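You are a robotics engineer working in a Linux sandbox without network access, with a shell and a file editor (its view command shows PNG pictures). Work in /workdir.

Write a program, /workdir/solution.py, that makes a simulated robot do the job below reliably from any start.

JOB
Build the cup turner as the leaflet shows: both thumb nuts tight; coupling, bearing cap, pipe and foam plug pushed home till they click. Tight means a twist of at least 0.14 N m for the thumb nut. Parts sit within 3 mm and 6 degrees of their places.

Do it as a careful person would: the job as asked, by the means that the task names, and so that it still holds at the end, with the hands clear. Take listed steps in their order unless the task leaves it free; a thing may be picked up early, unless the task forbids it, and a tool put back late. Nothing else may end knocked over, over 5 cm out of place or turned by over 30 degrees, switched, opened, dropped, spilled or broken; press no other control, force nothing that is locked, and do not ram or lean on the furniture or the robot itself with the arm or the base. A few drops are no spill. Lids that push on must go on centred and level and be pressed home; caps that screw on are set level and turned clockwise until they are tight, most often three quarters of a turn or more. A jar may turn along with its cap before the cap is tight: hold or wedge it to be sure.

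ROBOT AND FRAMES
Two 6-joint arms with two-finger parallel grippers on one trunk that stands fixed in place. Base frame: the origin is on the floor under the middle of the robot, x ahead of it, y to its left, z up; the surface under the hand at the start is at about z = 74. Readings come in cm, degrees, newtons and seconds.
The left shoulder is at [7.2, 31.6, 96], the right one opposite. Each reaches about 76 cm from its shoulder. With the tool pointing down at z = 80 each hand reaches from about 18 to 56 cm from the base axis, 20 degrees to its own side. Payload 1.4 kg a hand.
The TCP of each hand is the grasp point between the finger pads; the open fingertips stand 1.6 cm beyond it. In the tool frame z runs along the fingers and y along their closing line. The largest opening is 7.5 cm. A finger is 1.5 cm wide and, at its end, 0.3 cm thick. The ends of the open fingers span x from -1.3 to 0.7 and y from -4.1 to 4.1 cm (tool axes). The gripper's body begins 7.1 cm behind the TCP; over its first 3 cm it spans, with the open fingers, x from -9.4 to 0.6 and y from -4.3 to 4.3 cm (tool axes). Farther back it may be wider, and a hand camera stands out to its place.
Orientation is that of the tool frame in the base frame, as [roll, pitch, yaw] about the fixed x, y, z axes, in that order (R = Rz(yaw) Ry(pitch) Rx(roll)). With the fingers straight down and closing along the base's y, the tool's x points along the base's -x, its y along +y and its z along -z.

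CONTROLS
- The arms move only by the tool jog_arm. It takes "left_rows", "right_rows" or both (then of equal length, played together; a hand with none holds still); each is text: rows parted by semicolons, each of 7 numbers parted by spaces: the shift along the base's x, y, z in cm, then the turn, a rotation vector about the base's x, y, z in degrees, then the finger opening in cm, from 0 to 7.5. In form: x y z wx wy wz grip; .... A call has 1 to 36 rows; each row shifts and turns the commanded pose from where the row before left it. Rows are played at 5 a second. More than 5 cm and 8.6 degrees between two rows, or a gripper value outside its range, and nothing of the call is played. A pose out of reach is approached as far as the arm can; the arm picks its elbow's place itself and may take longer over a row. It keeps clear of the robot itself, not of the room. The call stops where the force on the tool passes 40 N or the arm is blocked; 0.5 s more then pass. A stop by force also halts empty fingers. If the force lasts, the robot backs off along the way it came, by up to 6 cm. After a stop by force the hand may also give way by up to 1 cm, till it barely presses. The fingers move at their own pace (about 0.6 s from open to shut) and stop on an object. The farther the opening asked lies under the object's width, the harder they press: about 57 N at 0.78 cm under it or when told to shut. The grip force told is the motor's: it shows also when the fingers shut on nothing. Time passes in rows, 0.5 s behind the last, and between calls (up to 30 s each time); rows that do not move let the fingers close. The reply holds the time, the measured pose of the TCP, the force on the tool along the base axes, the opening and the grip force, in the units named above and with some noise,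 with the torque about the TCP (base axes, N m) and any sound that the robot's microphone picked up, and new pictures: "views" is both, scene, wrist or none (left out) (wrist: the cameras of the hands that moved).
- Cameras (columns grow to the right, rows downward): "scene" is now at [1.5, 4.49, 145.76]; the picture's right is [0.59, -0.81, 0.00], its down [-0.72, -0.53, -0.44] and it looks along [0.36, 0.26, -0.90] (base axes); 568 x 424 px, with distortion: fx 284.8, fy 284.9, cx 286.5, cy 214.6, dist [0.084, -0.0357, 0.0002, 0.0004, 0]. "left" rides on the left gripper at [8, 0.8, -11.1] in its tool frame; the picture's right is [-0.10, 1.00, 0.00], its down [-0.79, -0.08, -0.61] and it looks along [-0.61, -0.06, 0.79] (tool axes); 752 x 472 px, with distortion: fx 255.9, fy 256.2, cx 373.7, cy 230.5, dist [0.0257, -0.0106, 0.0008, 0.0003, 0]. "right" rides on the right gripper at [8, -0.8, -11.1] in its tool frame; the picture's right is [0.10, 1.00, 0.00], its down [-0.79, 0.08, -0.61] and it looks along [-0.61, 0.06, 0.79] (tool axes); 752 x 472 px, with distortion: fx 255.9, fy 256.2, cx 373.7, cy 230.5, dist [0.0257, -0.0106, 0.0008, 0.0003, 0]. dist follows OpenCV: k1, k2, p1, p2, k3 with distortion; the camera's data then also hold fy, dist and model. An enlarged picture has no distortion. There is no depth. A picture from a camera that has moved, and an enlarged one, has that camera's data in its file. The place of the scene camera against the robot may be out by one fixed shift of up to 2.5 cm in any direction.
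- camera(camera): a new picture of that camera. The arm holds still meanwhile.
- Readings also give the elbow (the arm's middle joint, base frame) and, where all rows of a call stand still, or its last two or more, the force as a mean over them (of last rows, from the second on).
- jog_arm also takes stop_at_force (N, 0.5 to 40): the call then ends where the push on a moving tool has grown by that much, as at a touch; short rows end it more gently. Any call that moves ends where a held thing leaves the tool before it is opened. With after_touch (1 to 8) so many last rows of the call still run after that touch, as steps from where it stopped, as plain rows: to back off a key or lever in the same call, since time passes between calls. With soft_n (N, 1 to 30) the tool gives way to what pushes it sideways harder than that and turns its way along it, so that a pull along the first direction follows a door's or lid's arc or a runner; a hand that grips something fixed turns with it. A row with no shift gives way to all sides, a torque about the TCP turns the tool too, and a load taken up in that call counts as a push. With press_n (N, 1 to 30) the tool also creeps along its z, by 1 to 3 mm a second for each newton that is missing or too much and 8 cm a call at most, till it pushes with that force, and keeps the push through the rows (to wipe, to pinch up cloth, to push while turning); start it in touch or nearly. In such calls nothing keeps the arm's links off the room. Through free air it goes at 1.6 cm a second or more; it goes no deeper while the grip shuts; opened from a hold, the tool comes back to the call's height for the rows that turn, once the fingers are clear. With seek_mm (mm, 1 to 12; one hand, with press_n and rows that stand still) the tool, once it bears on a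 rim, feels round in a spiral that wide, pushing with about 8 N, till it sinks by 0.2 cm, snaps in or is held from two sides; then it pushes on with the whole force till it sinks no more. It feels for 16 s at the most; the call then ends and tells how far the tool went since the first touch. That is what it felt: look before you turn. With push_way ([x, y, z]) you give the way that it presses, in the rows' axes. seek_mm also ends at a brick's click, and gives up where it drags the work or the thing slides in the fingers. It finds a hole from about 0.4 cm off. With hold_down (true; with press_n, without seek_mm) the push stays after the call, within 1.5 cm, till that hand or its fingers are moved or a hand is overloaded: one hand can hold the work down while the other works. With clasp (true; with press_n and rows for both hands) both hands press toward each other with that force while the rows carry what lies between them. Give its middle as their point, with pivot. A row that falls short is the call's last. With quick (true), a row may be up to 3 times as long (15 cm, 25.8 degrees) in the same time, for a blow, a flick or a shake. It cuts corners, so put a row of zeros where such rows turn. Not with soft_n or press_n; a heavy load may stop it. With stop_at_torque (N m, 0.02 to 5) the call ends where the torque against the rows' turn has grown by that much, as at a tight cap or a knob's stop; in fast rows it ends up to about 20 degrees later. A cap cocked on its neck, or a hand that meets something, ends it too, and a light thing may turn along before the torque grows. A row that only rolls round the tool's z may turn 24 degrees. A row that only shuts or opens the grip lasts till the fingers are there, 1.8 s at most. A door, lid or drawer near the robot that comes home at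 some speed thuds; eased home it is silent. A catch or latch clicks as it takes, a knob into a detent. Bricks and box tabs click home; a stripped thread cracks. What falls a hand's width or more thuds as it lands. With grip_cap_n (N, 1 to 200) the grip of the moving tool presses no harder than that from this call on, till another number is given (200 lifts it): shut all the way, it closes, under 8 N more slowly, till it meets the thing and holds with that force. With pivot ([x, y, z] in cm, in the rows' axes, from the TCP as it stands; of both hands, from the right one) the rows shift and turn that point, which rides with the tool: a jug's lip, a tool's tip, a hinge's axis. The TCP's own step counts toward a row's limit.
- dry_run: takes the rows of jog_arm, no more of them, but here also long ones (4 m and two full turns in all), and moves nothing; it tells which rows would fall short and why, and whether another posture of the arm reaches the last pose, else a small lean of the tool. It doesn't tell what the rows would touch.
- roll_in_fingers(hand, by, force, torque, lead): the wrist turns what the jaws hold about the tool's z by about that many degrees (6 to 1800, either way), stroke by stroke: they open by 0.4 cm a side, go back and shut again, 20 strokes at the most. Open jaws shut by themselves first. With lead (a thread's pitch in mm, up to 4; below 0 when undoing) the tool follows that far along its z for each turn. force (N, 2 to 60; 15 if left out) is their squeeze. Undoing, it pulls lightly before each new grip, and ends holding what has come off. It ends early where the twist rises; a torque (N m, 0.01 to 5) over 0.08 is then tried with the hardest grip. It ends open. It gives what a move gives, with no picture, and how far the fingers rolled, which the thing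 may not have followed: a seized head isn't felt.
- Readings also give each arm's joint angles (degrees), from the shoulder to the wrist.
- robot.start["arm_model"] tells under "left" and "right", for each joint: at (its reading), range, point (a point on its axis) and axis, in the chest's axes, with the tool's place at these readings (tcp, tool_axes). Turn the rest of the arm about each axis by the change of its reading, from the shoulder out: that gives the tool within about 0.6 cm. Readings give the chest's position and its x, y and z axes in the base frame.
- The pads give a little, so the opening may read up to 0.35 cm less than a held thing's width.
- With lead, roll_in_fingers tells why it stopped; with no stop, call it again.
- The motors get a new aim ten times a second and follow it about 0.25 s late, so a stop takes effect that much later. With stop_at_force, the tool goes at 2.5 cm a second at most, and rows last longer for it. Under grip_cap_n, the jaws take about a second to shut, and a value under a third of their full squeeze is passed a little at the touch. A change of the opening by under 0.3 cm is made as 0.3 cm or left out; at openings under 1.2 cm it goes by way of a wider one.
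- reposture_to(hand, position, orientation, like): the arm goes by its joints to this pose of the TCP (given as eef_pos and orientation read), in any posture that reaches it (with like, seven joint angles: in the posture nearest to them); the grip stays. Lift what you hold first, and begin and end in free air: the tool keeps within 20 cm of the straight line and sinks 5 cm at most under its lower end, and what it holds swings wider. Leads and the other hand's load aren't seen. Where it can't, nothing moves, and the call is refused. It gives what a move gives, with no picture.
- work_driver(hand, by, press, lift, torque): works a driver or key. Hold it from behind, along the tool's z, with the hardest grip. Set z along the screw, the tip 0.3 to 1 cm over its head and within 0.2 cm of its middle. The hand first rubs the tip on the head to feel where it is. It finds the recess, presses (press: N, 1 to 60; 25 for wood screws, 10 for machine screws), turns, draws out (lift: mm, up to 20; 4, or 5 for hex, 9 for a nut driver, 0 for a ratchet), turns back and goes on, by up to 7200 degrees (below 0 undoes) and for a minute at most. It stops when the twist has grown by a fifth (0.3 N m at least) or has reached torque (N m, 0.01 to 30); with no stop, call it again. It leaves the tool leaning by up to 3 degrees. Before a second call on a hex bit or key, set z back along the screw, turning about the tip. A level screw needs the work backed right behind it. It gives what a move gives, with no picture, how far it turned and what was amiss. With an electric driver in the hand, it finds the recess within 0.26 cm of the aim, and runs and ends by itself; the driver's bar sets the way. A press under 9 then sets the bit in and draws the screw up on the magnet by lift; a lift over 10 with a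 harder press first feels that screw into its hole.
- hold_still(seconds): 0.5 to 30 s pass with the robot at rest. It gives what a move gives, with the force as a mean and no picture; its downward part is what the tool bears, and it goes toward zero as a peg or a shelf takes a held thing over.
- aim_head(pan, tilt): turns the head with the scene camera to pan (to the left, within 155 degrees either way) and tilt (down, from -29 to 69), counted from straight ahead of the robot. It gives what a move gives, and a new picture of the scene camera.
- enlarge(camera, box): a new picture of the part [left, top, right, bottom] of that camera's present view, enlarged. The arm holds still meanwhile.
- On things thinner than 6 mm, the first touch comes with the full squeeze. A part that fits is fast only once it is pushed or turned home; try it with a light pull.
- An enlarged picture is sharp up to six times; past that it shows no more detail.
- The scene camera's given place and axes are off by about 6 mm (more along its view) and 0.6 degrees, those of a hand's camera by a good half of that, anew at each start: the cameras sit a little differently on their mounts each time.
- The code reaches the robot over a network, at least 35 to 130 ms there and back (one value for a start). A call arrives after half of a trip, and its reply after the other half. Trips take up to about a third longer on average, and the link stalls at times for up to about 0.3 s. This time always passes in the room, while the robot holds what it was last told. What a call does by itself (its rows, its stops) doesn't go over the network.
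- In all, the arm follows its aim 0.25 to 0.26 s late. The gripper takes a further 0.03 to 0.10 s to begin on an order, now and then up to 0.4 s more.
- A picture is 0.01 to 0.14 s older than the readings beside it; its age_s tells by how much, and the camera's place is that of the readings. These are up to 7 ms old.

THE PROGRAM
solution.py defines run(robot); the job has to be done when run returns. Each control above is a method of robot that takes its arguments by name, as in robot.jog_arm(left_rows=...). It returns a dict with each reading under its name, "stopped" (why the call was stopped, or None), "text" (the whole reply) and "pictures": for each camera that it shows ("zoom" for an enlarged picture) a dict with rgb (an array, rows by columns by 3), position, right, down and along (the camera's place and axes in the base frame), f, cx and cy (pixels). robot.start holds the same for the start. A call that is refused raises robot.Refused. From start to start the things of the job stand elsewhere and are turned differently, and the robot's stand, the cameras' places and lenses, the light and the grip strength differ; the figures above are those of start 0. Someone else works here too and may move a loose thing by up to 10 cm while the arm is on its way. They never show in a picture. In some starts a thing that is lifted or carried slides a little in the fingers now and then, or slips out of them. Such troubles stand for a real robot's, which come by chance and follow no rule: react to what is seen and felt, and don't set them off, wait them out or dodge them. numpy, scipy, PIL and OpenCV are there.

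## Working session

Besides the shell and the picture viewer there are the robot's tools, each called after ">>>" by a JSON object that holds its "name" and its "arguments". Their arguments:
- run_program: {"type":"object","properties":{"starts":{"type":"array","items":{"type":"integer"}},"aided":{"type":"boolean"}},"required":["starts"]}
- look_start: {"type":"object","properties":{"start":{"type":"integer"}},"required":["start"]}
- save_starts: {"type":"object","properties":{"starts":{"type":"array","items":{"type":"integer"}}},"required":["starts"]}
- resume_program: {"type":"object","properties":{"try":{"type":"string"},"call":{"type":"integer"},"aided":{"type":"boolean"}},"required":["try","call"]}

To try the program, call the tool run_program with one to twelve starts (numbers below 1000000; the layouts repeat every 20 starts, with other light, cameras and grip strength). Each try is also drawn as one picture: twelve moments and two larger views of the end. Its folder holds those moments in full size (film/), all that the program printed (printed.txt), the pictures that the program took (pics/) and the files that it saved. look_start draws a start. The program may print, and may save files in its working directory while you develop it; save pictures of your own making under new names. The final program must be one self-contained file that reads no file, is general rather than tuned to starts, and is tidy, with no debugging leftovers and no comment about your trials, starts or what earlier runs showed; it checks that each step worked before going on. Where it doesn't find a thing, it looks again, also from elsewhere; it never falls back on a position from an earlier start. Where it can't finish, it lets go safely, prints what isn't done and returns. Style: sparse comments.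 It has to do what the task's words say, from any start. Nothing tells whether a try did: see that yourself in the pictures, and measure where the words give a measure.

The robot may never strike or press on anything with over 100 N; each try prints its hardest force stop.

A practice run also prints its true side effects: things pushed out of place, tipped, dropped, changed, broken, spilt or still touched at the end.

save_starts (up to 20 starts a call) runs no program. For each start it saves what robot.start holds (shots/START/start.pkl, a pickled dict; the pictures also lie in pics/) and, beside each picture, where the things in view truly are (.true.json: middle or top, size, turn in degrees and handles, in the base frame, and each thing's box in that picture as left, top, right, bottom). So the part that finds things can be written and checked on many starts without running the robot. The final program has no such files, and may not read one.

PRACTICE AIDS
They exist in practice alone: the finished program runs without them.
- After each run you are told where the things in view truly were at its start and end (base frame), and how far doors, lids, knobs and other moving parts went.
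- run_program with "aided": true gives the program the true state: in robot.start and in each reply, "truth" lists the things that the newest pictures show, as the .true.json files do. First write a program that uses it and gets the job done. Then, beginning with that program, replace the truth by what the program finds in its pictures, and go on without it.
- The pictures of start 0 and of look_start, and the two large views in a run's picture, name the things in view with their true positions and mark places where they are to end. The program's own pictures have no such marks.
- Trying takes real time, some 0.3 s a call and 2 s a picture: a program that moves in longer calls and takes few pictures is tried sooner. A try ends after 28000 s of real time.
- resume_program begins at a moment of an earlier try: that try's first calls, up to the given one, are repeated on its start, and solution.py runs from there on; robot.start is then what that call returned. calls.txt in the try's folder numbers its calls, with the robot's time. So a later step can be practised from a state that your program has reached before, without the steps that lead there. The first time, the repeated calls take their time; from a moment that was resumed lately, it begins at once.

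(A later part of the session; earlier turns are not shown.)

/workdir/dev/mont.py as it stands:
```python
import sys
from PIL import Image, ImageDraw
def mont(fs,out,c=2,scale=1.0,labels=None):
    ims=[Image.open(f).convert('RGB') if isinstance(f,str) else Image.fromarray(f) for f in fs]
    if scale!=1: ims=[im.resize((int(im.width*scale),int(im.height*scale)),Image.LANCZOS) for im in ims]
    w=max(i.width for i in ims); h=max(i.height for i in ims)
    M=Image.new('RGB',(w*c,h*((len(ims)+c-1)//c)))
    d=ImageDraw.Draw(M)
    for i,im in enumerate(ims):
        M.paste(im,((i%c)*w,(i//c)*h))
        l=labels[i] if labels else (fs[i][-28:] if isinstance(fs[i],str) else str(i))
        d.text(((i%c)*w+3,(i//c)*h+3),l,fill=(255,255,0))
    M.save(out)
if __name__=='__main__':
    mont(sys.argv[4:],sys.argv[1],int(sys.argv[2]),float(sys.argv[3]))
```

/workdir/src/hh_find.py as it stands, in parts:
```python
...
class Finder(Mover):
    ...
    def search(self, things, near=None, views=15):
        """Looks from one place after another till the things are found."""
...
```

```bash
cd /workdir && cat src/hh_find.py
```

```text
# ---------------------------------------------------------------- finding things

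# Range of hue, and the saturation from which it counts
HUES = {'wood': (28, 90, 0.22), 'brown': (26, 64, 0.3), 'gold': (26, 100, 0.22), 'red': (-12, 29, 0.45),
        'pink': (-58, -14, 0.14), 'green': (115, 165, 0.35), 'blue': (-178, -120, 0.4)}
PLAN = np.stack(np.meshgrid(np.arange(8, 80, 0.25), np.arange(-56, 96, 0.25), indexing='ij'), -1)
Find = namedtuple('Find', 'merit likeness support T state')


def paint(pic, colour):
    """How much each pixel looks like that colour; what is grey can only be told by its sharp edges."""
    light = pic.light - pic.node.cast
    a, b, value = light[..., 0] - light[..., 1], light[..., 1] - light[..., 2], light.mean(2)
    saturation = np.hypot(a, b)
    if colour in HUES:
        low, high, least = HUES[colour]
        off = np.abs(wrap(np.arctan2(b, a) / RAD - (low + high) / 2)) - (high - low) / 2
        return np.clip(0.5 - off / 10, 0, 1) * np.clip(2 * saturation / least - 1.3, 0, 1)
    if colour == 'print':
        bright = cv2.dilate(value, np.ones((9, 9), np.uint8))
        ink = np.minimum((bright - value) / 0.25, 1) * (bright > np.percentile(value, 65))
        return np.minimum(2 * cv2.blur(ink, (9, 9)), 1)
    if colour == 'dark':
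        return np.clip(np.percentile(value, 75) - value, 0, 0.9) / 0.7
    plain = cv2.erode(np.clip(2.5 - saturation / 0.14, 0, 1), np.ones((3, 3), np.uint8))
    return np.clip(np.abs(value - cv2.GaussianBlur(value, (0, 0), 1.5)) / 0.04 - 0.3, 0, 1) * plain


def outline(pic, item):
    corners = apply(inv(pic.node.T) @ item.node.T @ item.offset, item.mesh.corners)
    corners = corners[corners[:, 2] > 0.5]
    return cv2.convexHull(np.clip(pic.pixels(corners), -9999, 9999).round().astype(np.int32)) if len(corners) else None


def contrast_scores(colour, free, pixels, reach):
    """Mean of the colour map within an outline, less that just around it, for every shift of up to reach."""
    pixels = np.clip(pixels, -200, 950)
    rim = int(np.ptp(pixels, axis=0).max() / 14) + 2
    low = np.floor(pixels.min(0)).astype(int) - rim - 1
    size = np.ceil(pixels.max(0)).astype(int) + rim + 2 - low
    inner = np.zeros(size[::-1], np.float32)
    cv2.fillConvexPoly(inner, cv2.convexHull(np.round(pixels - low).astype(np.int32)), 1)
    outer = cv2.dilate(inner, np.ones((2 * rim + 1,) * 2, np.uint8)) - inner
    colour, free = (cv2.warpAffine(m, np.c_[np.eye(2), reach - low], tuple((size + 2 * reach).tolist()))
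                    for m in (colour, free))
    inside, around = (cv2.matchTemplate(colour * free, m, cv2.TM_CCORR)
                      / np.maximum(cv2.matchTemplate(free, m, cv2.TM_CCORR), 0.4 * m.sum()) for m in (inner, outer))
    return inside - around


class Finder(Mover):
    def top_of(self, support):
        return support.T[2, 3] + (0 if support is self.table else support.shape.top)

    def under(self, thing, point, margin):
        """What a thing at that point may lie on."""
        depths = {s: (s.shape.mesh.corners.max(0) - np.abs(apply(inv(s.T), point)))[:2].min()
                  for s in self.supports() if thing.name in SEATS}
        found = [support for support, depth in depths.items() if depth > -margin]
        return found + ([self.table] if max(depths.values(), default=-9) < margin else [])

    def free_pixels(self, thing, pic):
        """The pixels that nothing else accounts for."""
        free = np.ones(pic.rgb.shape[:2], np.float32)
        for item in self.items():
            hull = outline(pic, item)
            if item.node is not thing and hull is not None:
                if thing.name not in SEATS or item.node not in self.supports():
                    cv2.fillConvexPoly(free, hull, 0)
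                    cv2.polylines(free, [hull], True, 0, 3)
                elif thing.shape.colour == 'grey':
                    for x, y in Track(pic, item, [], 2).pixels.round().astype(int).tolist():
                        cv2.circle(free, (x, y), 4, 0, -1)
        return free

    def anchors(self, thing, pic, near=None):
        """Points where the thing may be, the likeliest first."""
        size, level = thing.shape.blob, self.table.T[2, 3] + thing.shape.level
        step = max(1, int(size / 2))
        plan = PLAN[::step, ::step]
        local = apply(inv(pic.node.T), np.dstack([plan, np.full(plan.shape[:2], level)]))
        pixels = pic.pixels(local).astype(np.float32)
        pixels[norm(local[..., :2], axis=2) > 1.8 * local[..., 2]] = -9
        free, colour, base = self.free_pixels(thing, pic), paint(pic, thing.shape.colour), self.things['base']
        hull = outline(pic, base.item) if base.known and thing is not base else None
        if hull is not None and thing.shape.colour in ('wood', 'brown', 'gold'):
            colour *= cv2.fillConvexPoly(np.ones_like(colour), hull, 0.3)
        free, colour = (cv2.remap(m, pixels, None, cv2.INTER_LINEAR) for m in (free, colour * free))
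        sigma = 4 * size / step
        narrow, wide = (cv2.GaussianBlur(colour, (0, 0), s) / np.maximum(cv2.GaussianBlur(free, (0, 0), s), 0.6)
                        for s in (0.5 * sigma, 1.5 * sigma))
        blob = (narrow - wide) * (3 if thing.shape.colour == 'grey' else 1)
        tops = (blob >= cv2.dilate(blob, np.ones((2 * int(sigma) + 1,) * 2, np.uint8))) & (blob > 0.08)
        tops &= self.in_bounds(thing, plan)
        if near is not None:
            blob *= 0.3 + 0.7 * np.exp(-(norm(plan - near[:2], axis=2) / 16) ** 2)
        spots, marks = plan[tops], blob[tops]
        return [np.r_[spots[k], level] for k in np.argsort(-marks)[:4] if marks[k] > 0.3 * marks.max()]

    def in_bounds(self, thing, points):
        low, high = self.span() if thing.name in SEATS else (-50, 85)
        front = self.front() - 6 if thing.name in SEATS else 12
        return (points[..., 1] > low) & (points[..., 1] < high) & (points[..., 0] > front) & (points[..., 0] < 78)

    def guesses(self, thing, pic, point, lies):
        """Poses near a point at which the thing's edges and colour show, the best few."""
        shape = thing.shape
        scale = pic.f[0] / apply(inv(pic.node.T), point)[2]
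        shrink = max(1.0, shape.mesh.radius * scale / 26)
        maps, reach = pic.edge_maps(shrink), int((0.7 * shape.blob + 0.5) * scale / shrink) + 2
        colour, free = (cv2.resize(m, maps[0].shape[::-1], interpolation=cv2.INTER_AREA)
                        for m in (paint(pic, shape.colour), self.free_pixels(thing, pic)))
        maps, floors = [m * (0.3 + 0.7 * free) for m in maps], [s.item for s in self.supports() if shape.sunk]
        pixel, found, kept = pic.project(point), [], []
        for support in self.under(thing, pic.on_level(pixel, self.table.T[2, 3] + 2.5), 2.5):
            top = self.top_of(support)
            for lie in lies:
                mark = apply(lie, shape.painted.mean(0))
                T = shifted(lie, pic.on_level(pixel, top + mark[2]) - mark)
                track = Track(pic, Item(shape.mesh, Node(local=T)), floors, 4 * shrink)
                if track.count < 8:
                    continue
                scores = shift_scores(maps, (track.pixels + 0.5) / shrink - 0.5, track.layers(), reach)
                if shape.colour != 'grey':
                    corners = (pic.project(apply(T, shape.painted)) + 0.5) / shrink - 0.5
                    scores += 0.3 * contrast_scores(colour, free, corners, reach)
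                score, shift = peak(scores)
                T = shifted(lie, pic.on_level(pixel + shift * shrink, top + mark[2]) - mark)
                if support in self.under(thing, T[:3, 3], 0.8):
                    found.append((score, support, T))
        found.sort(key=lambda f: -f[0])
        for score, support, T in found:
            close = [U for s, U in kept if s is support and norm((U - T)[:3, 3]) < 0.4 * shape.blob]
            if len(kept) < 7 and score > 0.6 * found[0][0] and (not close or shape.apart(T, close) >= 25):
                kept.append((support, T))
        return kept

    def trials(self, thing, pic, guesses, teller=None):
        """Fits the thing to the picture from each guess, and lists the outcomes by merit; the belief stays as it is."""
        shape, belief, loose = thing.shape, self.belief, 0.3 + 0.05 * thing.shape.mesh.radius
        colour, free = paint(pic, shape.colour), self.free_pixels(thing, pic)
        before, was, finds = belief.state(), (thing.parent, thing.known), []
        for support, T in guesses:
            aslant = shape.slant(T) > 7
            sigma = (loose, loose, 0.5, 12, 12, 8) if aslant else (loose, loose, 0.08, 1, 1, 5)
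            self.deposit(thing, support, T, sigma, teller or pic.node)
            reach = np.clip(0.12 * shape.mesh.radius * pic.f[0] / norm((T - pic.node.T)[:3, 3]), 5, 14)
            odds, count = agreement(belief.fit(pic, [thing.item], self.items(), reach))
            if aslant:
                sight = thing.T[:3, 3] - pic.node.T[:3, 3]
                T = shifted(thing.T, sight * (self.top_of(support) - thing.corners()[:, 2].min()) / sight[2])
                belief.restore(before)
                self.deposit(thing, support, T, (loose, loose, 0.15, 7, 7, 7), pic.node)
                odds, count = agreement(belief.fit(pic, [thing.item], self.items(), reach))
            whole = Track(pic, thing.item, [s.item for s in self.supports() if shape.sunk], clip=False).count
            if count > max(14, 0.4 * whole):
                contrast = contrast_scores(colour, free, pic.project(apply(thing.T, shape.painted)), 0)[0, 0]
                odds -= 0.07 * aslant
                likeness = odds + (0.3 if shape.colour in ('grey', 'print') else 0.5 * contrast)
                finds.append(Find((odds - 0.3) * count, likeness, support, thing.T, belief.state()))
            belief.restore(before)
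        thing.parent, thing.known = was
        return sorted(finds, key=lambda f: -f.merit)

    def adopt(self, thing, find):
        thing.parent, thing.known = find.support, True
        self.belief.restore(find.state)

    def zoom(self, camera, thing, point):
        return self.picture(camera, point + (1.1 * thing.shape.mesh.radius + 1) * CUBE * (1, 1, 0.3))

    def recognise(self, thing, camera, point):
        """Takes the thing to be where the camera shows it near the point, if it does."""
        shape, pic = thing.shape, self.zoom(camera, thing, point)
        enough = 0.72 if thing.name in SEATS and shape.colour != 'grey' else 0.85
        finds = self.trials(thing, pic, self.guesses(thing, pic, point, shape.lies))
        if thing.name in SEATS and 0 < enough - max((f.likeness for f in finds), default=0) < 0.15:
            finds = self.trials(thing, pic, self.guesses(thing, pic, point, shape.leans))
        say('   ', thing.name, point[:2], [(f.merit, f.likeness) for f in finds[:3]])
        best = next((f for f in finds if f.likeness > enough), None)
        if best:
            self.adopt(thing, best)
            thing.doubtful = thing.name in SEATS or shape.colour == 'dark' and best.likeness < 1.1
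        return best

    def find_in_holder(self, thing, camera, wide):
        kit, boards = HOLDERS[thing.name], self.boards()
        frames = [(board, board.kit[1]) for board in boards if board.kit and board.kit[0] is kit]
        frames = frames or [(board, flip) for board in boards if not board.kit for flip in HALF_TURN]
        for board, flip in frames:
            T, middle = board.T @ flip @ pose(kit[thing.name]), thing.shape.mesh.middle
            if thing.known or not self.in_view(camera, apply(T, middle), thing.shape.mesh.radius, 0.8):
                continue
            if board.kit or any(f.likeness > 0.6 for f in self.trials(thing, wide, [(board, T)], board)):
                turned = T @ pose(middle) @ HALF_TURN[1] @ pose(-middle)
                finds = self.trials(thing, self.zoom(camera, thing, T[:3, 3]), [(board, T), (board, turned)], board)
                say('   ', thing.name, 'holder', T[:2, 3], [(f.merit, f.likeness) for f in finds[:3]])
                best = max(finds, key=lambda f: f.likeness + 0.08 * f.T[:3, 0] @ T[:3, 0], default=None)
                if best and best.likeness > (0.68 if board.kit else 0.85):
                    self.adopt(thing, best)
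                    board.kit, board.doubtful = (kit, flip), False

    def scan(self, camera, things, near=None, anywhere=True, spurned=()):
        """Seeks the things in the camera's present view."""
        wide = self.picture(camera)
        self.register(wide)
        for thing in things:
            if thing.name in HOLDERS and not thing.known:
                self.find_in_holder(thing, camera, wide)
            if not thing.known and (anywhere or thing.name not in HOLDERS):
                for point in self.anchors(thing, wide, near):
                    fresh = all(shape is not thing.shape or norm((point - p)[:2]) > 2 for shape, p in spurned)
                    if fresh and self.recognise(thing, camera, point):
                        break

    def look_at(self, target, distance, slope, axis=Z, sights=(), point=None, taken=()):
        """Brings a hand camera to see a thing or a point, along the axis if it can, and not along earlier sights."""
        point = target.middle() if point is None else point
        turns = (about(2, np.arange(-180, 180, 20))[:, None] @ about(1, 180 - np.arange(-15, 46, 15))).reshape(-1, 4, 4)
        options = []
        for arm, far, off in itertools.product(self.arms, (1, 1.25, 1.6), (22, 33, 43)):
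            ray = far * distance * (rot(-off * Y) @ Z)
            poses = shifted(turns, point - turns[:, :3, :3] @ (arm.camera.local[:3, 3] + ray))
            sight, ease, q = unit(turns[:, :3, :3] @ ray), arm.ease(poses), arm.readings_for(poses)
            cost = ((angle(sight, -Z) - slope) / 12) ** 2 + 6 * far + 12 / np.maximum(ease, 1)
            cost += norm(q - arm.q, axis=1) / 150 - 4 * np.abs(unit(sight * (1, 1, 0)) @ axis)
            for earlier in sights:
                cost += 6 * np.maximum(1 - angle(sight, earlier) / 60, 0)
            options += [(cost[k], arm, q[k], sight[k]) for k in np.flatnonzero(ease > 4) if not arm.held]
        rooms = {arm: self.room(arm, (self.other(arm),) * (not self.other(arm).held), taken) for arm in self.arms}
        screens = [thing.item for thing in self.known() if thing is not target] + [self.plate]
        screens += [item for arm in self.arms if arm.held for item in self.arm_items(arm)]
        for _, arm, q, sight in sorted(options, key=lambda option: option[0]):
            eye = arm.forward(arm.true(q)) @ arm.camera.local
            covered = hidden(eye, screens, apply(inv(eye), point + 0.8 * (CUBE + Z))).mean() > 0.3
            if not covered and self.clearance(arm, rooms[arm], q, arm.hand_balls(WIDEST)) > 2.3:
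                self.park(self.other(arm))
                self.travel(arm, q, WIDEST)
                return arm.side, sight
        raise Trouble('no camera can get a view')

    def rivals(self, thing, pic, point, earlier):
        """The ways in which the thing may lie, each with its merit over all pictures so far."""
        shape, found, rivals = thing.shape, [], []
        for merit, find in earlier:
            lie = pose((0, 0, find.T[2, 3] - self.top_of(find.support)), find.T[:3, :3])
            finds = self.trials(thing, pic, self.guesses(thing, pic, point, [lie]))
            found += [(merit + f.merit, f) for f in finds[:1]]
        credit = min((merit for merit, _ in earlier), default=0) / 2
        lies = [shape.lies, shape.leans] if thing.name in SEATS else [shape.lies]
        finds = self.trials(thing, pic, [guess for ways in lies for guess in self.guesses(thing, pic, point, ways)])
        found += [(credit + f.merit, f) for f in finds if f.likeness > 0.65]
        for merit, find in sorted(found, key=lambda rival: -rival[0]):
            if all(shape.apart(find.T, f.T) > 12 for _, f in rivals):
                rivals.append((merit, find))
        return rivals[:4]

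    def inspect(self, thing):
        """Settles from close by how a loose thing lies; forgets it if it is not there."""
        shape, point = thing.shape, apply(thing.T, thing.shape.painted.mean(0))
        axis = thing.T[:3, 0 if thing.name in HOLDERS else 2] * (1, 1, 0)
        sights, rivals, best = [], [], None
        thing.doubtful = False
        while len(sights) < 2:
            thing.known = True
            camera, sight = self.look_at(thing, 21 + shape.mesh.radius, 45, axis, sights)
            sights.append(sight)
            thing.known = False
            wide = self.picture(camera)
            self.register(wide)
            near = [p for p in self.anchors(thing, wide, point) if norm(np.cross(p - point, sight)) < 2.5]
            aim = near[0] if near and shape.colour != 'grey' else point
            pic = self.zoom(camera, thing, aim)
            spy('inspect', self, thing, pic, aim)
            rivals = self.rivals(thing, pic, aim, rivals)
            say('    inspect', thing.name, sight, [(m, f.likeness, nm(f.support), int(angle(f.T[:3, 2], Z)), int(shape.slant(f.T))) for m, f in rivals])
            if rivals:
                merit, best = rivals[0]
                if best.likeness > 0.9 and all(m < 0.7 * merit for m, _ in rivals[1:]):
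                    break
        if rivals and best.likeness > 0.76:
            self.adopt(thing, best)

    def outlooks(self, near):
        """Brings one camera after another to a new view of the work, and names it."""
        sights = {}
        for _ in range(3):
            low, high = self.span()
            middle = np.array([38, (low + high - 3) / 2, 76])
            spots = [board.T[:3, 3] for board in self.boards()] if len(self.boards()) > 1 else []
            spots += [middle + (dx, dy, 0) for dx in (-8, 10) for dy in (30, -30, 0)]
            for k, spot in enumerate([near] * (near is not None) + [None] + spots):
                if spot is None:
                    for arm in self.arms:
                        self.park(arm)
                    self.aim_head(middle)
                    yield 'scene'
                    continue
                try:
                    camera, sight = self.look_at(None, 36, 22 + 12 * len(sights.setdefault(k, [])), Z, sights[k], spot)
                except Trouble:
                    continue
                sights[k].append(sight)
                yield camera

    def confirm(self, thing):
        """Whether a thing that was found from afar is really there."""
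        if thing.known and thing.doubtful:
            try:
                self.inspect(thing)
            except Trouble:
                thing.known = True
        return thing.known

    def search(self, things, near=None, views=15):
        """Looks from one place after another till the things are found."""
        spurned = []
        for count, camera in enumerate(itertools.islice(self.outlooks(near), views)):
            say('outlook', count, camera, [nm(t) for t in things if not t.known])
            self.scan(camera, things, near, near is not None or count > 3, spurned)
            for thing in things:
                if thing.known and not self.confirm(thing) and count % 5 < 4:
                    spurned.append((thing.shape, thing.T[:3, 3]))
            if all(thing.known for thing in things):
                break

    def survey(self):
        """Finds the base, the boards and what stands on them, and takes note of the small parts that lie about."""
        things = list(self.things.values())
        self.scan('scene', things[:1])
        self.search([thing for thing in things if thing.name in HOLDERS or thing.name not in SEATS])
        for camera in itertools.islice(self.outlooks(None), 3):
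            self.scan(camera, things)
            if all([self.confirm(thing) if thing.parent is things[0] else thing.known for thing in things]):
                break
```

```bash
cd /workdir && ls runs/070_start130 | head -30; python dev/mont.py /tmp/m130.png 2 1 runs/070_start130/v052.jpg runs/070_start130/v053.jpg runs/070_start130/v054.jpg runs/070_start130/v056.jpg
```

```text
calls.txt
ck_116.pkl
ck_119.pkl
ck_163.pkl
ck_191.pkl
ck_194.pkl
ck_204.pkl
ck_226.pkl
ck_229.pkl
ck_25.pkl
ck_58.pkl
ck_87.pkl
film
film.png
log.pkl
log.txt
pics
printed.txt
solution.py
spy01.pkl
spy02.pkl
spy03.pkl
spy04.pkl
start.pkl
v001.jpg
v002.jpg
v003.jpg
v004.jpg
v005.jpg
v006.jpg
```

View /tmp/m130.png

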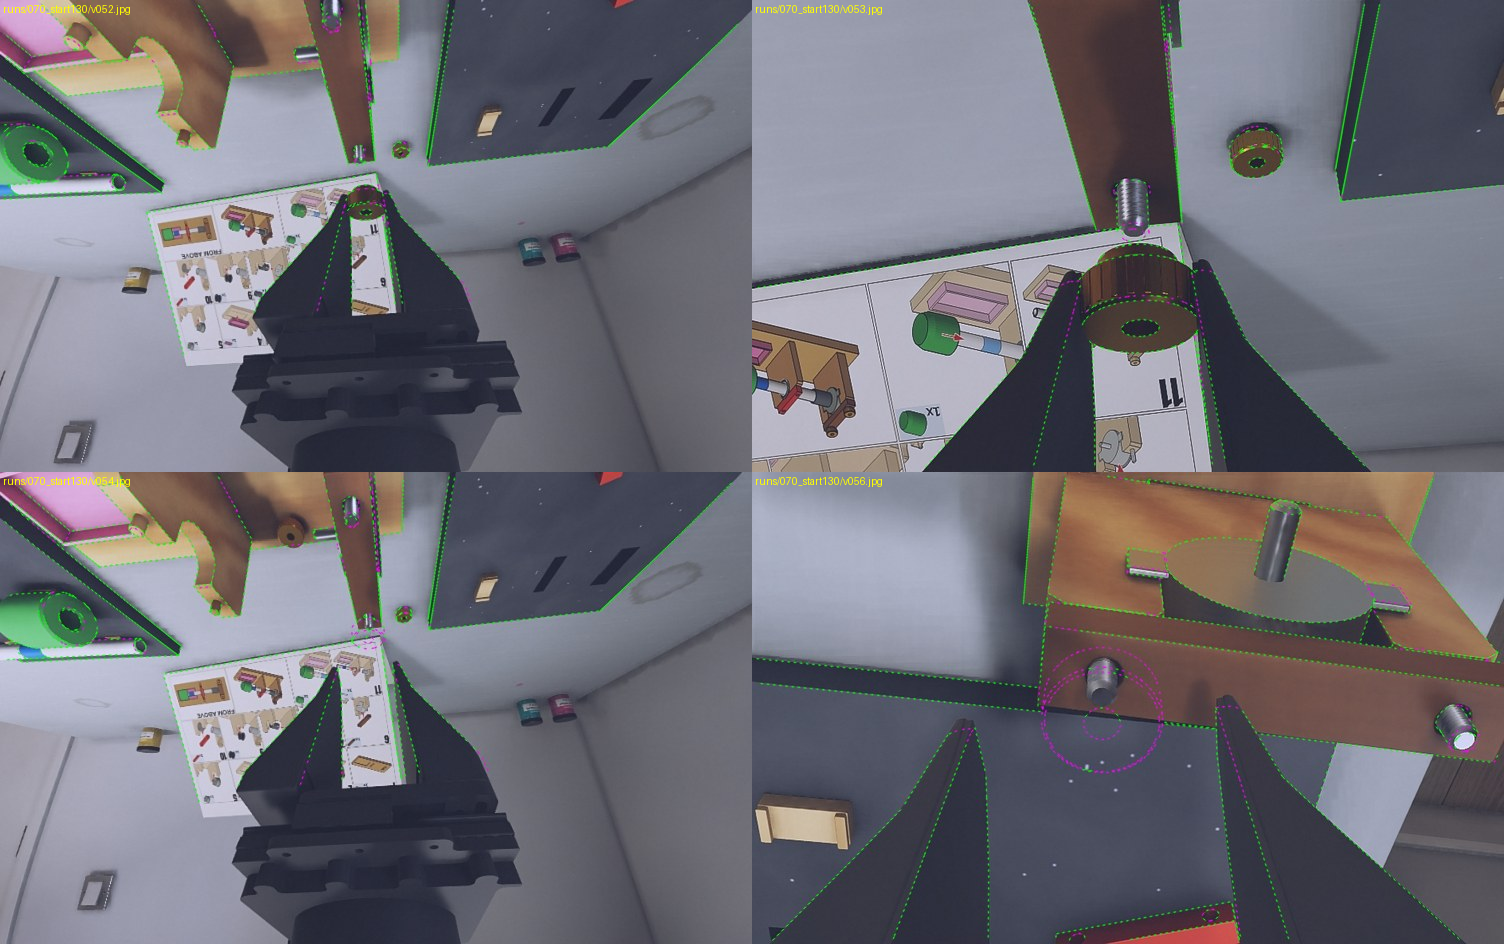

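```bash
cd /workdir && cat > /tmp/nutstat.py <<'E'
import glob,re
for f in sorted(glob.glob('runs/0[67][0-9]_start*/log.txt')):
    if int(f[5:8])<66: continue
    on=None; out=[]
    for l in open(f):
        m=re.search(r'CHECKPOINT (.*)',l)
        if m and 'inspect' not in l and 'holes' not in l:
            if on and out: print(f[5:-8],on[0], ' | '.join(out)[:230])
            on=m.group(1).strip() if 'nut' in m.group(1) else None; out=[]
        if not on: continue
        m=re.search(r'\] fed (\S+) \[.*?\] \[(.*?)\]',l)
        if m: 
            v=[float(x) for x in m.group(2).split()]
            out.append('%s(%.2f,%.2f)'%(m.group(1),v[0],v[1]))
        if 'thud' in l: out.append('THUD')
        if 'TROUBLE' in l: out.append('T')
        m=re.search(r'sits \[(.*?)\]',l)
        if m:
            v=[float(x) for x in m.group(1).split()]
            out.append('S%.2f'%v[2])
E
python /tmp/nutstat.py | tail -75
```

```text
069_start112 f 0.32(-0.07,0.07) | S0.04
069_start112 s 0.50(0.04,-0.02) | S-0.03
069_start113 f 0.40(-0.02,0.03) | S-0.06 | S-0.07
069_start113 s 0.75(0.09,0.22) | 0.75(0.09,0.19) | 0.65(0.15,-0.01) | S0.01
069_start114 f 0.37(0.01,0.09) | S-0.06
069_start114 s 0.40(0.04,0.02) | S-0.05
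069_start115 f 0.43(-0.02,0.00) | S-0.09 | S-0.02
069_start115 s 0.49(0.10,-0.00) | S-0.05 | S-0.05
069_start116 f 0.45(-0.01,0.11) | S-0.06 | S0.04
069_start116 s 0.75(-0.04,0.23) | 0.74(0.06,0.34) | 0.71(-0.06,0.18) | S0.02
069_start117 f 0.45(0.03,0.13) | S-0.02
069_start117 s 0.47(0.13,0.04) | S-0.07 | S-0.06
069_start118 f 0.39(-0.10,0.07) | S-0.07 | S-0.14
069_start118 s 0.41(0.03,-0.05) | S-0.01
069_start119 f 0.41(0.05,-0.07) | S-0.06
069_start119 s 0.45(0.01,0.08) | S-0.04
069_start120 f 0.38(0.03,0.03) | S-0.03
069_start120 s 0.44(-0.01,0.05) | S0.03
069_start121 f 0.37(-0.06,0.02) | S-0.04
069_start121 s 0.38(-0.09,-0.08) | S-0.03 | S-0.03
069_start122 f T | T | 0.54(-0.04,0.02) | S-0.06 | S-0.00
069_start122 s 0.66(0.03,0.31) | 0.38(0.04,0.00) | S-0.03
069_start123 f 0.63(-0.07,0.16) | S-0.02
069_start123 s 0.40(0.12,-0.03) | S-0.06
070_start124 f 0.45(-0.08,0.03) | S-0.06 | S-0.03
070_start124 s 0.36(0.17,0.04) | S-0.07
070_start125 f 0.71(-0.05,0.23) | 0.72(-0.02,0.27) | 0.44(-0.01,-0.02) | S-0.03
070_start125 s 0.48(0.03,0.04) | S-0.01
070_start126 f 0.43(0.20,0.09) | 0.54(0.05,0.01) | S-0.06 | S0.04
070_start126 s 0.57(0.05,-0.10) | S-0.04 | S-0.03
070_start127 f 0.40(-0.04,0.08) | S-0.02
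070_start127 s 0.50(-0.00,0.01) | S0.02
070_start128 f 0.47(-0.06,0.08) | S-0.05 | S0.17
070_start128 s 0.42(0.13,-0.22) | 0.49(0.21,-0.17) | T | 0.82(-0.11,0.26) | 0.53(0.19,0.13) | 0.56(0.26,-0.28) | T | 0.48(0.04,0.02) | S-0.07 | S-0.02
070_start129 f 0.41(0.04,0.13) | S-0.15
070_start129 s 0.42(0.06,0.08) | S0.09
070_start131 f 0.36(-0.02,0.04) | S-0.02
070_start131 s 0.72(0.07,0.30) | 0.71(0.05,0.40) | 0.43(0.00,-0.03) | S-0.02
070_start132 f 0.36(-0.08,0.09) | S-0.08
070_start132 s 0.36(0.05,-0.11) | S-0.04
070_start133 f 0.47(0.03,-0.11) | S0.07
070_start133 s 0.44(-0.03,0.01) | S-0.07
070_start139 f T | 0.45(0.16,0.01) | S-0.03 | S0.08
070_start139 s 0.72(-0.06,0.21) | 0.72(0.02,0.22) | 0.45(0.08,0.02) | S-0.04
```

```bash
cd /workdir && cat src/f_scene.py
```

```text
# ---------------------------------------------------------------- the scene, and looking at it

class Thing(Node):
    def __init__(self, name, shape):
        super().__init__()
        self.name, self.shape, self.item = name, shape, Item(shape.mesh, self)
        self.known = self.doubtful = self.fitted = False
        self.kit, self.twins = None, shape.twins

    def corners(self):
        return apply(self.T, self.shape.mesh.corners)

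    def middle(self):
        return apply(self.T, self.shape.mesh.middle)

    def placed(self):
        return self.known and (not isinstance(self.parent, Thing) or self.parent.placed())

    def play(self, lost=False):
        """How far it may have given way since it was last seen."""
        if isinstance(self.parent, Arm):
            return np.array([0.3, 0.03, 0.3, 1, 6, 1])
        if self.fitted:
            return np.array([0.08, 0.03, 0.05, 0.3, 2.5, 0.3]) if 'upright' in self.name else spread(0.1, 1.5)
        if 'board' in self.name:
            return np.array([1, 1, 0, 0, 0, 2]) * lost
        return np.array([0.3, 0.3, 0.03, 0.3, 0.3, 12 / self.shape.mesh.radius])


class Scene:
    def __init__(self, robot):
        self.robot, self.belief, self.sounds = robot, Belief(), ''
        self.left, self.right = self.arms = [Arm(robot, side, self.belief) for side in ('left', 'right')]
        self.table = Node(local=pose((35, 20, 74)))
        self.belief.reset(self.table, (0, 0, 0.3, 0.05, 0.05, 0))
        trunk = Node()
        self.belief.reset(trunk, spread(1.2, 0))
        self.head = Node(Node(trunk, camera_pose(robot.start['pictures']['scene'])))
        self.belief.reset(self.head, spread((0.6, 0.6, 0.9), 0.6))
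        self.cameras = {'scene': self.head, 'left': self.left.camera, 'right': self.right.camera}
        self.lenses = {name: Picture(robot.start['pictures'][name], node) for name, node in self.cameras.items()}
        for lens in self.lenses.values():
            lens.balance()
        self.things = {name: Thing(name, shape) for name, shape in make_shapes().items()}
        for thing in self.things.values():
            self.belief.reset(thing, np.zeros(6))
        self.plate = Item(Mesh(box((-10, 16.5), (-43, 43.3), (84, 86))), Node())
        self.limbs = [Mesh(lathe([(0, -3), (r, -3), (r, norm(np.subtract(b, a)) + 3), (0, norm(np.subtract(b, a)) + 3)],
                                 pose(a, between(Z, np.subtract(b, a))), 8)) for _, a, b, r in self.left.links]

    def call(self, name, **arguments):
        try:
            reply = getattr(self.robot, name)(**arguments)
        except self.robot.Refused as refusal:
            raise Trouble(f'the robot refused a call ({refusal})')
        self.sounds += reply.get('heard') or ''
        if 'left_eef_pos' in reply:
            for arm in self.arms:
                arm.read(reply)
        return reply

    def clicked(self):
        return 'snap' in self.sounds or 'click' in self.sounds

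    def known(self):
        return [thing for thing in self.things.values() if thing.placed()]

    def supports(self):
        return [thing for thing in self.known() if thing.shape.top]

    def boards(self):
        return [thing for thing in self.supports() if thing.name != 'base']

    def span(self):
        """How far the place of work reaches to the right and to the left."""
        ys = [board.T[1, 3] for board in self.boards()]
        if len(ys) < 2:
            ys = [self.robot.start[arm.side + '_eef_pos'][1] for arm in self.arms]
        return min(ys) - 24, max(ys) + 27

    def front(self):
        """An x from which on there is sure to be table."""
        return max([board.corners()[:, 0].min() for board in self.boards()], default=18)

    def put(self, thing, parent, T, sigma):
        """Sets the belief about a thing anew; sigma is in the parent's axes."""
        thing.parent, thing.local, thing.known = parent, inv(parent.T) @ T, True
        self.belief.reset(thing, sigma)

    def attach(self, thing, parent, keep, sigma):
        """Lets a thing ride with another node; keep tells which of its six unknowns carry over."""
        T = thing.T
        J = np.kron(np.eye(2), parent.T[:3, :3].T) @ self.belief.slopes(thing, parent, T[:3, 3])
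        self.belief.recast(thing, np.diag(keep) @ J)
        self.belief.loosen(thing, sigma)
        thing.parent, thing.local = parent, inv(parent.T) @ T

    def deposit(self, thing, support, T, sigma, teller):
        """Lays a thing on a support, at a place that shares the errors of the node that tells it."""
        self.put(thing, teller, T, np.zeros(6))
        self.attach(thing, support, (1, 1, 0, 0, 0, 1), sigma)

    def arm_items(self, arm):
        frames = arm.frames(arm.true(arm.q))
        limbs = [Item(mesh, Node(local=frames[link[0]])) for mesh, link in zip(self.limbs, arm.links)]
        return arm.finger_items() + [Item(arm.body, arm)] + limbs

    def items(self):
        """All that may be seen or hide something."""
        robot = [self.plate] + self.arm_items(self.left) + self.arm_items(self.right)
        return [thing.item for thing in self.known()] + robot

    def aim_head(self, point):
        way = point - self.head.T[:3, 3]
        tilt = np.clip(angle(way, Z) - 90, -29, 69)
        data = self.call('aim_head', pan=round(heading(point), 1), tilt=round(tilt, 1))['pictures']['scene']
        self.head.parent.local = camera_pose(data)
        self.belief.loosen(self.head, spread(0.02, 0.04))
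        return Picture(data, self.head)

    def picture(self, camera, points=None, margin=1.0):
        """A new picture, enlarged so that it just shows the points."""
        lens = self.lenses[camera]
        if points is not None:
            pixels = np.clip(lens.project(points), 0, lens.size)
            border = margin * lens.f[0] / norm(np.mean(points, 0) - lens.node.T[:3, 3])
            half = max(((np.ptp(pixels, axis=0) / 2 + border) / lens.size).max(), 1 / 12) * lens.size
            if half[0] < 0.42 * lens.size[0]:
                middle = np.clip((pixels.min(0) + pixels.max(0)) / 2, half, lens.size - half)
                box_ = [int(round(v)) for v in (*(middle - half), *(middle + half))]
                return Picture(self.call('enlarge', camera=camera, box=box_)['pictures']['zoom'], lens.node)
        return Picture(self.call('camera', camera=camera)['pictures'][camera], lens.node)

    def close_look(self, camera, point, radius, steady=False):
        return self.register(self.picture(camera, point + radius * CUBE, 0), steady)

    def in_view(self, camera, point, radius, share=0.6):
        """Whether the camera has a fair sight of what lies around the point."""
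        lens = self.lenses[camera]
        local = apply(inv(lens.node.T), point + 0.6 * radius * CUBE * (1, 1, 0.5))
        if local[:, 2].min() < 3 or not lens.inside(lens.pixels(local)).all():
            return False
        return hidden(lens.node.T, self.items(), local - radius * unit(local)).mean() < share

    def register(self, pic, steady=False):
        """Corrects the belief by a picture, with more play where it fits ill; if all is steady, only for the camera."""
        before = self.belief.state()
        best = self.match(pic)
        for lost in (False, True):
            seen = {n: found for n, found in best.items() if isinstance(n, Thing) and found[1] >= 25}
            poor = [n for n, (score, _) in seen.items() if score < 0.32]
            lying = {n: count for n, (_, count) in seen.items() if not isinstance(n.parent, Arm)}
            if not poor or lost and sum(lying.get(n, 0) for n in poor) <= 0.4 * sum(lying.values()):
                break
            after, loose = self.belief.state(), set()
            for node in poor * (not steady) + [pic.node.parent]:
                while isinstance(node, (Thing, Arm)):
                    loose.add(node)
                    node = node.parent
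            self.belief.restore(before)
            for node in loose:
                self.belief.loosen(node, node.play(lost))
            found = self.match(pic)
            gains = {n: found.get(n, (0,))[0] - score for n, (score, _) in seen.items()}
            if max(gains[n] for n in poor) > 0.12 and sum(gains.values()) > 0.1 + 0.3 * lost:
                say('      again', lost, [nm(n) for n in poor])
                best = found
            else:
                self.belief.restore(after)
        return best

    def refit(self, thing, pic, play=0.25, enough=0.5):
        """Corrects the belief by a picture, with ever more play for one thing; tells its agreement and its points."""
        before, best, was = self.belief.state(), None, thing.local
        for share in (play, 1.3, 4):
            self.belief.restore(before)
            self.belief.loosen(thing, share * thing.play())
            score, count = (self.match if best else self.register)(pic).get(thing, (0, 0))
            held = isinstance(thing.parent, Arm)
            slide = norm((thing.local @ inv(was))[:3, 3]) if held else min(norm(gap(was, thing.local)[:3]), 1.5)
            if not best or score > best[0] + 0.1 + 0.05 * slide ** 2 and count > 0.6 * best[1]:
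                best = score, count, self.belief.state()
            say('      refit', share, score, count, slide)
            if best[0] > enough or best[1] == 0:
                break
        self.belief.restore(best[2])
        return best[:2]

    def expect(self, thing, pic, play=0.25, least=0.3):
        """Forgets a thing that should show in the picture and does not."""
        score, count = self.refit(thing, pic, play)
        if count > 12 + 2 * thing.shape.mesh.radius and score < least and not isinstance(thing.parent, Arm):
            thing.known = thing.fitted = False
            raise Trouble(f'the {thing.name} is not where it was')

    def match(self, pic):
        """Fits what is known to a picture, the surest first; tells how well each node's edges agree."""
        belief, others, scores = self.belief, self.items(), {}
        todo = [i for i in others if isinstance(i.node, Thing)]
        if pic.node is not self.head and pic.node.parent.opening > 0.8:
            todo += [i for i in others if i.node is pic.node.parent and i.mesh is not i.node.body]
        while todo:
            tracks = [t for t in (Track(pic, item, others) for item in todo) if t.count >= 10]
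            if not tracks:
                break
            blurs = np.array([belief.blur(t) for t in tracks])
            limit = 5 if blurs.min() < 5 else 1.7 * blurs.min()
            batch, todo = ([t for t, b in zip(tracks, blurs) if (b <= limit) == near] for near in (True, False))
            items, todo, before = [t.item for t in batch], [t.item for t in todo], belief.state()
            reach = np.clip(2.5 * blurs[blurs <= limit].max(), 3, 12)
            trials = []
            for step in [None] if limit == 5 else belief.leads(pic, batch, int(min(12 + 3 * limit, 120))):
                fitted = belief.fit(pic, items, others, reach, step)
                trials.append((agreement(fitted)[0], step, fitted, {i.node: agreement(fitted, i.node) for i in items},
                               belief.state()))
                belief.restore(before)
            overall, step, fitted, found, after = max(trials, key=lambda trial: trial[0])
            good = [i for i in items if found[i.node][0] > (0.5 if overall < 0.4 else 0.3 if step is None else 0.38)]
            if len(good) == len(items):
                belief.restore(after)
            elif good:
                belief.fit(pic, good, others, reach, step)
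            scores.update(found)
        return scores
```

```bash
cd /workdir && grep -n "coupling\|TROUBLE\|heard\|left the" runs/070_start131/log.txt | grep -v route | grep -v " pic[0-9]" | cut -c1-200 | head -50
```

```text
15:[15 15s]     coupling holder [ 34.08 -17.24] ((25.58 0.89) (19.44 0.86))
327:[364 837s] CHECKPOINT coupling
328:[364 837s] ways coupling target (2 18) ((9.71 right False))
335:[374 866s] gripped coupling 2.70 2.55 [-0.01 -0.01 -0.06 -0.06  0.21 -0.12]
337:[376 869s] ways coupling target (0 1) ((6.67 right False))
365:[399 928s] TROUBLE the coupling is not where it was
366:[400 934s]     hold_still heard: thud, thud
388:[409 978s]     coupling [27.75 19.75] ((4.98 0.65) (3.13 0.64) (-3.38 0.56))
389:[410 978s]     coupling [48.75 15.  ] ((-0.36 0.59) (-1.56 0.58) (-6.07 0.53))
390:[411 978s]     coupling [15.   36.75] ((-18.89 0.45) (-20.23 0.45) (-21.99 0.41))
391:[412 978s]     coupling [15. 24.] ((-25.17 0.43) (-31.48 0.37) (-34.52 0.37))
395:[416 994s]     coupling holder [ 35.37 -18.19] ((-7.88 0.50) (-10.01 0.49))
396:[417 994s]     coupling [46.25 21.75] ((8.94 0.86) (0.87 0.62) (-3.94 0.49))
400:[420 1003s]     inspect coupling [ 0.17 -0.96 -0.21] ()
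404:[423 1008s]     inspect coupling [ 0.17 -0.94 -0.29] ()
408:[426 1014s]     coupling [31.   28.25] ((3.11 0.64) (-3.88 0.56) (-27.34 0.40))
409:[427 1014s]     coupling [70.25 35.25] ((-14.37 0.49) (-18.62 0.48) (-25.41 0.43))
410:[428 1014s]     coupling [37.25 56.5 ] ((17.75 0.71) (6.60 0.65) (-28.61 0.43))
411:[429 1014s]     coupling [35.5  50.25] ((-17.54 0.49) (-20.13 0.49) (-27.11 0.41))
416:[433 1032s]     coupling holder [ 35.47 -18.31] ((-23.79 0.46) (-24.60 0.42))
417:[434 1032s]     coupling [44.25 13.  ] ((-7.71 0.51) (-15.95 0.48) (-20.57 0.38))
418:[435 1032s]     coupling [45. 10.] ((-12.61 0.43) (-20.38 0.47) (-22.78 0.41))
419:[436 1032s]     coupling [47.25 20.75] ((5.62 0.64) (-7.72 0.52) (-7.95 0.53))
420:[437 1032s]     coupling [44.25 53.  ] ((10.11 0.68) (-4.69 0.53))
425:[441 1050s]     coupling [54.   30.75] ((37.52 1.05) (-10.07 0.47) (-32.09 0.41))
429:[444 1056s]     inspect coupling [ 0.39 -0.68 -0.62] ()
433:[447 1062s]     inspect coupling [ 0.7  -0.25 -0.67] ()
437:[450 1067s]     coupling [49.75 29.75] ((-8.91 0.55) (-14.83 0.43) (-22.85 0.42))
438:[451 1067s]     coupling [49.5 13.5] ((-9.81 0.54) (-16.48 0.46) (-17.56 0.46))
439:[452 1067s]     coupling [49.5 36.5] ((-8.01 0.49) (-8.13 0.50) (-11.46 0.47))
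440:[453 1067s]     coupling [34. 50.] ((-0.37 0.60) (-2.11 0.59) (-3.27 0.58))
445:[457 1083s]     coupling [ 15.25 -15.  ] ((-6.64 0.55) (-10.23 0.53) (-14.70 0.51))
446:[458 1083s]     coupling [71.75  0.5 ] ((-5.75 0.56) (-11.28 0.53) (-18.01 0.48))
447:[459 1083s]     coupling [ 19.25 -27.5 ] ((11.87 0.70) (11.57 0.70) (-17.81 0.50))
448:[460 1083s]     coupling [ 59.5 -12. ] ((5.90 0.68) (1.20 0.61) (-6.04 0.53))
453:[464 1101s]     coupling [43.75 26.  ] ((-6.33 0.57) (-10.61 0.54) (-13.96 0.51))
454:[465 1101s]     coupling [44.25 22.25] ((-12.99 0.40) (-16.44 0.44) (-17.67 0.47))
455:[466 1101s]     coupling [39.25 27.  ] ((-7.09 0.55) (-8.93 0.54) (-13.38 0.44))
456:[467 1101s]     coupling [51.25 29.75] ((34.09 0.96) (12.73 0.74) (8.87 0.73))
460:[470 1107s]     inspect coupling [ 0.39 -0.68 -0.62] ()
464:[473 1111s]     inspect coupling [ 0.57 -0.48 -0.67] ()
468:[477 1119s]     coupling holder [ 35.45 -18.32] ((-8.82 0.49) (-12.32 0.47))
469:[478 1119s]     coupling [47.25 18.25] ((10.07 0.90) (8.19 0.80) (6.43 0.77))
473:[481 1128s]     inspect coupling [ 0.17 -0.96 -0.21] ()
477:[484 1132s]     inspect coupling [ 0.17 -0.96 -0.21] ()
481:[487 1140s]     coupling [33.5  49.25] ((-2.86 0.58) (-13.54 0.50) (-17.25 0.48))
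482:[488 1140s]     coupling [34.25 56.25] ((-11.30 0.51) (-14.90 0.44) (-18.56 0.48))
483:[489 1140s]     coupling [37.25 55.25] ((-3.29 0.58) (-3.58 0.57) (-15.17 0.44))
484:[490 1140s]     coupling [15.   29.25] ((-47.94 0.35) (-52.78 0.38))
488:[493 1148s]     coupling holder [ 35.48 -18.34] ((-25.27 0.43) (-34.05 0.41))
```

```bash
cd /workdir && grep -v route runs/070_start134/log.txt | grep -v " pic[0-9]" | cut -c1-200 | sed -n 1,90p
```

```text
[2 0s]     base [39. 24.] ((140.23 1.19) (69.56 0.93))
[6 17s] outlook 0 scene (leaflet B1 B2 PU MU motor pipe foam coup bush)
[8 17s]     leaflet [20. -2.] ((1.48 0.61) (-2.34 0.59) (-6.66 0.56))
[9 17s]     leaflet [ 38. -32.] ((-6.71 0.56) (-12.24 0.52) (-19.48 0.49))
[10 17s]     first board [32.  56.5] ((41.34 1.00) (27.22 0.78) (-14.79 0.42))
[11 17s]     second board [36.5 79. ] ((-0.50 0.30) (-9.96 0.23))
[12 17s]     second board [41.   2.5] ((97.47 1.27) (55.92 0.92))
[13 17s]     pipe upright holder [45.95 61.76] ((90.22 1.15) (89.64 1.14))
[14 17s]     motor upright holder [45.29 68.72] ((96.86 1.12) (96.83 1.11))
[15 17s]     motor holder [46.55 54.37] ((50.69 0.99) (-17.03 0.43))
[16 17s]     pipe holder [49.08 -1.42] ((63.66 0.82) (59.26 1.17))
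[17 17s]     foam plug holder [41.15  5.34] ((50.37 1.36) (24.38 1.04))
[18 17s]     coupling holder [41.07 -2.85] ((29.46 1.00) (22.49 0.95))
[19 17s]     bush holder [41.02 -9.85] ((31.41 0.87) (30.57 0.87))
[20 28s] outlook 1 left (leaflet)
[22 28s]     leaflet [54. 64.] ()
[23 28s]     leaflet [20. 22.] ((-8.68 0.54) (-17.56 0.47) (-20.71 0.42))
[25 44s] outlook 2 right (leaflet)
[28 60s] outlook 3 left (leaflet)
[30 60s]     leaflet [52. 32.] ((-20.60 0.36) (-32.26 0.32) (-33.60 0.32))
[31 68s] outlook 4 left (leaflet)
[34 83s] outlook 5 right (leaflet)
[36 83s]     leaflet [52.  6.] ((-2.35 0.57) (-23.36 0.41) (-37.82 0.36))
[38 98s] outlook 6 left (leaflet)
[40 98s]     leaflet [48. 26.] ((-7.51 0.52))
[42 107s] outlook 7 scene (leaflet)
[44 107s]     leaflet [ 34. -36.] ((4.77 0.63) (-4.33 0.54) (-10.53 0.53))
[45 111s] outlook 8 left (leaflet)
[47 111s]     leaflet [46. 32.] ((28.75 0.76) (25.18 0.78) (-12.45 0.49))
[48 118s] outlook 9 left (leaflet)
[50 118s]     leaflet [ 30. -18.] ((1.57 0.64) (0.37 0.61))
[51 124s] outlook 10 left (leaflet)
[53 124s]     leaflet [58. 34.] ((-1.91 0.59) (-44.90 0.36))
[54 131s] outlook 11 left (leaflet)
[56 131s]     leaflet [54. 34.] ((26.47 0.72) (13.49 0.66) (-21.83 0.45))
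[57 137s] outlook 12 left (leaflet)
[59 137s]     leaflet [ 40. -20.] ((-8.12 0.50) (-33.58 0.47))
[60 137s]     leaflet [ 70. -12.] ((5.14 0.68) (-23.57 0.44))
[61 141s] outlook 13 left (leaflet)
[63 141s]     leaflet [50. 28.] ((0.87 0.61) (-9.71 0.48) (-9.89 0.51))
[64 141s]     leaflet [70. -8.] ((-29.84 0.41) (-30.48 0.43))
[66 149s] outlook 14 scene (leaflet)
[68 149s]     leaflet [ 34. -36.] ((7.92 0.65) (3.89 0.62) (-1.43 0.59))
[71 151s]     leaflet [ 34. -36.] ((4.90 0.63) (-2.96 0.58) (-13.91 0.48))
[72 151s]     drip tray [30.25 -0.75] ((108.11 1.20) (65.12 1.42) (17.75 0.71))
[73 151s]     bearing cap [63.   33.75] ((17.86 0.50) (15.41 0.53) (4.70 0.39))
[74 151s]     clamp bar [65.5  28.25] ((28.33 0.85) (23.22 0.67) (22.39 0.66))
[75 151s]     first nut [35.5  58.75] ((2.98 0.57) (2.20 0.60) (0.90 0.51))
[76 151s]     first nut [67.5 20. ] ((10.58 0.97) (4.98 0.81) (4.65 0.78))
[77 151s]     second nut [35.5  58.75] ((3.70 0.54) (2.22 0.55) (0.95 0.52))
[78 151s]     second nut [33. 48.] ((21.49 1.17) (9.61 0.91) (9.55 0.89))
[81 167s]     leaflet [62. 72.] ((-24.96 0.40))
[82 167s]     leaflet [18. 24.] ((-9.74 0.53) (-11.02 0.50) (-19.65 0.45))
[83 167s]     bearing cap [28.25 57.  ] ((53.36 1.22) (13.72 0.81))
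[86 175s]     leaflet [ 40. -20.] ((-8.76 0.53) (-12.59 0.52) (-23.34 0.44))
[86 175s] CHECKPOINT surveyed
[86 175s] base [35.99 29.2 ] 95.31 24.33 (left 2.00 [35.4  28.22] 120.00)
[88 186s]       refit 0.25 0.77 504 0.02
[90 188s]       refit 0.10 0.74 616 0.03
[94 196s] gripped base 2.76 2.73 [-0.07 -0.04  0.08 -0.06 -0.02  0.08]
[100 206s]       refit 0.25 0.74 508 0.04
[100 206s] base [34.84 28.2 ] 119.94 19.55 None
[100 206s] CHECKPOINT motor upright
[100 206s] ways motor upright target (6 0) ((2.63 left False))
[102 218s]       again False (bar)
[102 218s]       refit 0.25 0.69 106 0.02
[104 220s]       refit 0.10 0.72 290 0.01
[107 225s] gripped motor upright 1.80 1.77 [0.08 0.04 0.11 0.01 0.22 0.31]
[108 226s] lifted [-0.3 -1.3 -2.4] [-0.02 -0.06  0.17 -0.11  0.19 -0.16]
[109 228s] ways motor upright target (1 0) ((1.31 left False))
[112 242s]       refit 0.25 0.73 169 0.10
[112 242s]       refit 0.05 0.75 366 0.00
[112 242s] hold [ 0.04  0.02  0.02 -0.29  1.04  0.39] 0.00
[114 245s]       refit 0 0.74 168 0.00
[117 253s] try 0 [0. 0. 0.] 1.80
[118 256s] fed 1.35 [-1.   1.   1.1] [-0.11 -0.24  1.35]
[122 266s] try 1 [-0.04  0.04 -0.  ] 1.74
[123 268s] fed 1.50 [-0.6  0.3  0.5] [-0.42 -0.38  1.5 ]
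[124 270s] try 2 [ 0.01 -0.08  0.  ] 1.71
[125 273s] fed 1.37 [-0.3  0.3  1.8] [-0.05 -0.31  1.37]
[128 280s] try 3 [0.06 0.08 0.  ] 1.73
[129 284s] fed 1.36 [-0.3 -1.   1. ] [-0.09 -0.2   1.36]
[130 285s] try 4 [-0.11 -0.02 -0.  ] 1.74
[131 288s] fed 1.50 [ 0.3 -1.3  2.2] [-0.49 -0.42  1.5 ]
[135 298s] try 5 [0.32 0.21 0.  ] 1.74
[136 301s] fed 1.36 [-0.8  0.4 -0.1] [-0.03 -0.17  1.36]
[138 302s]       refit 0.25 0.74 168 0.01
[138 302s] hold [-0.01 -0.   -0.01  0.04 -0.11 -0.1 ] 0.00
[139 302s]       refit 0 0.74 168 0.00
[145 323s] try 6 [-0.04  0.14 -0.  ] 1.82
```

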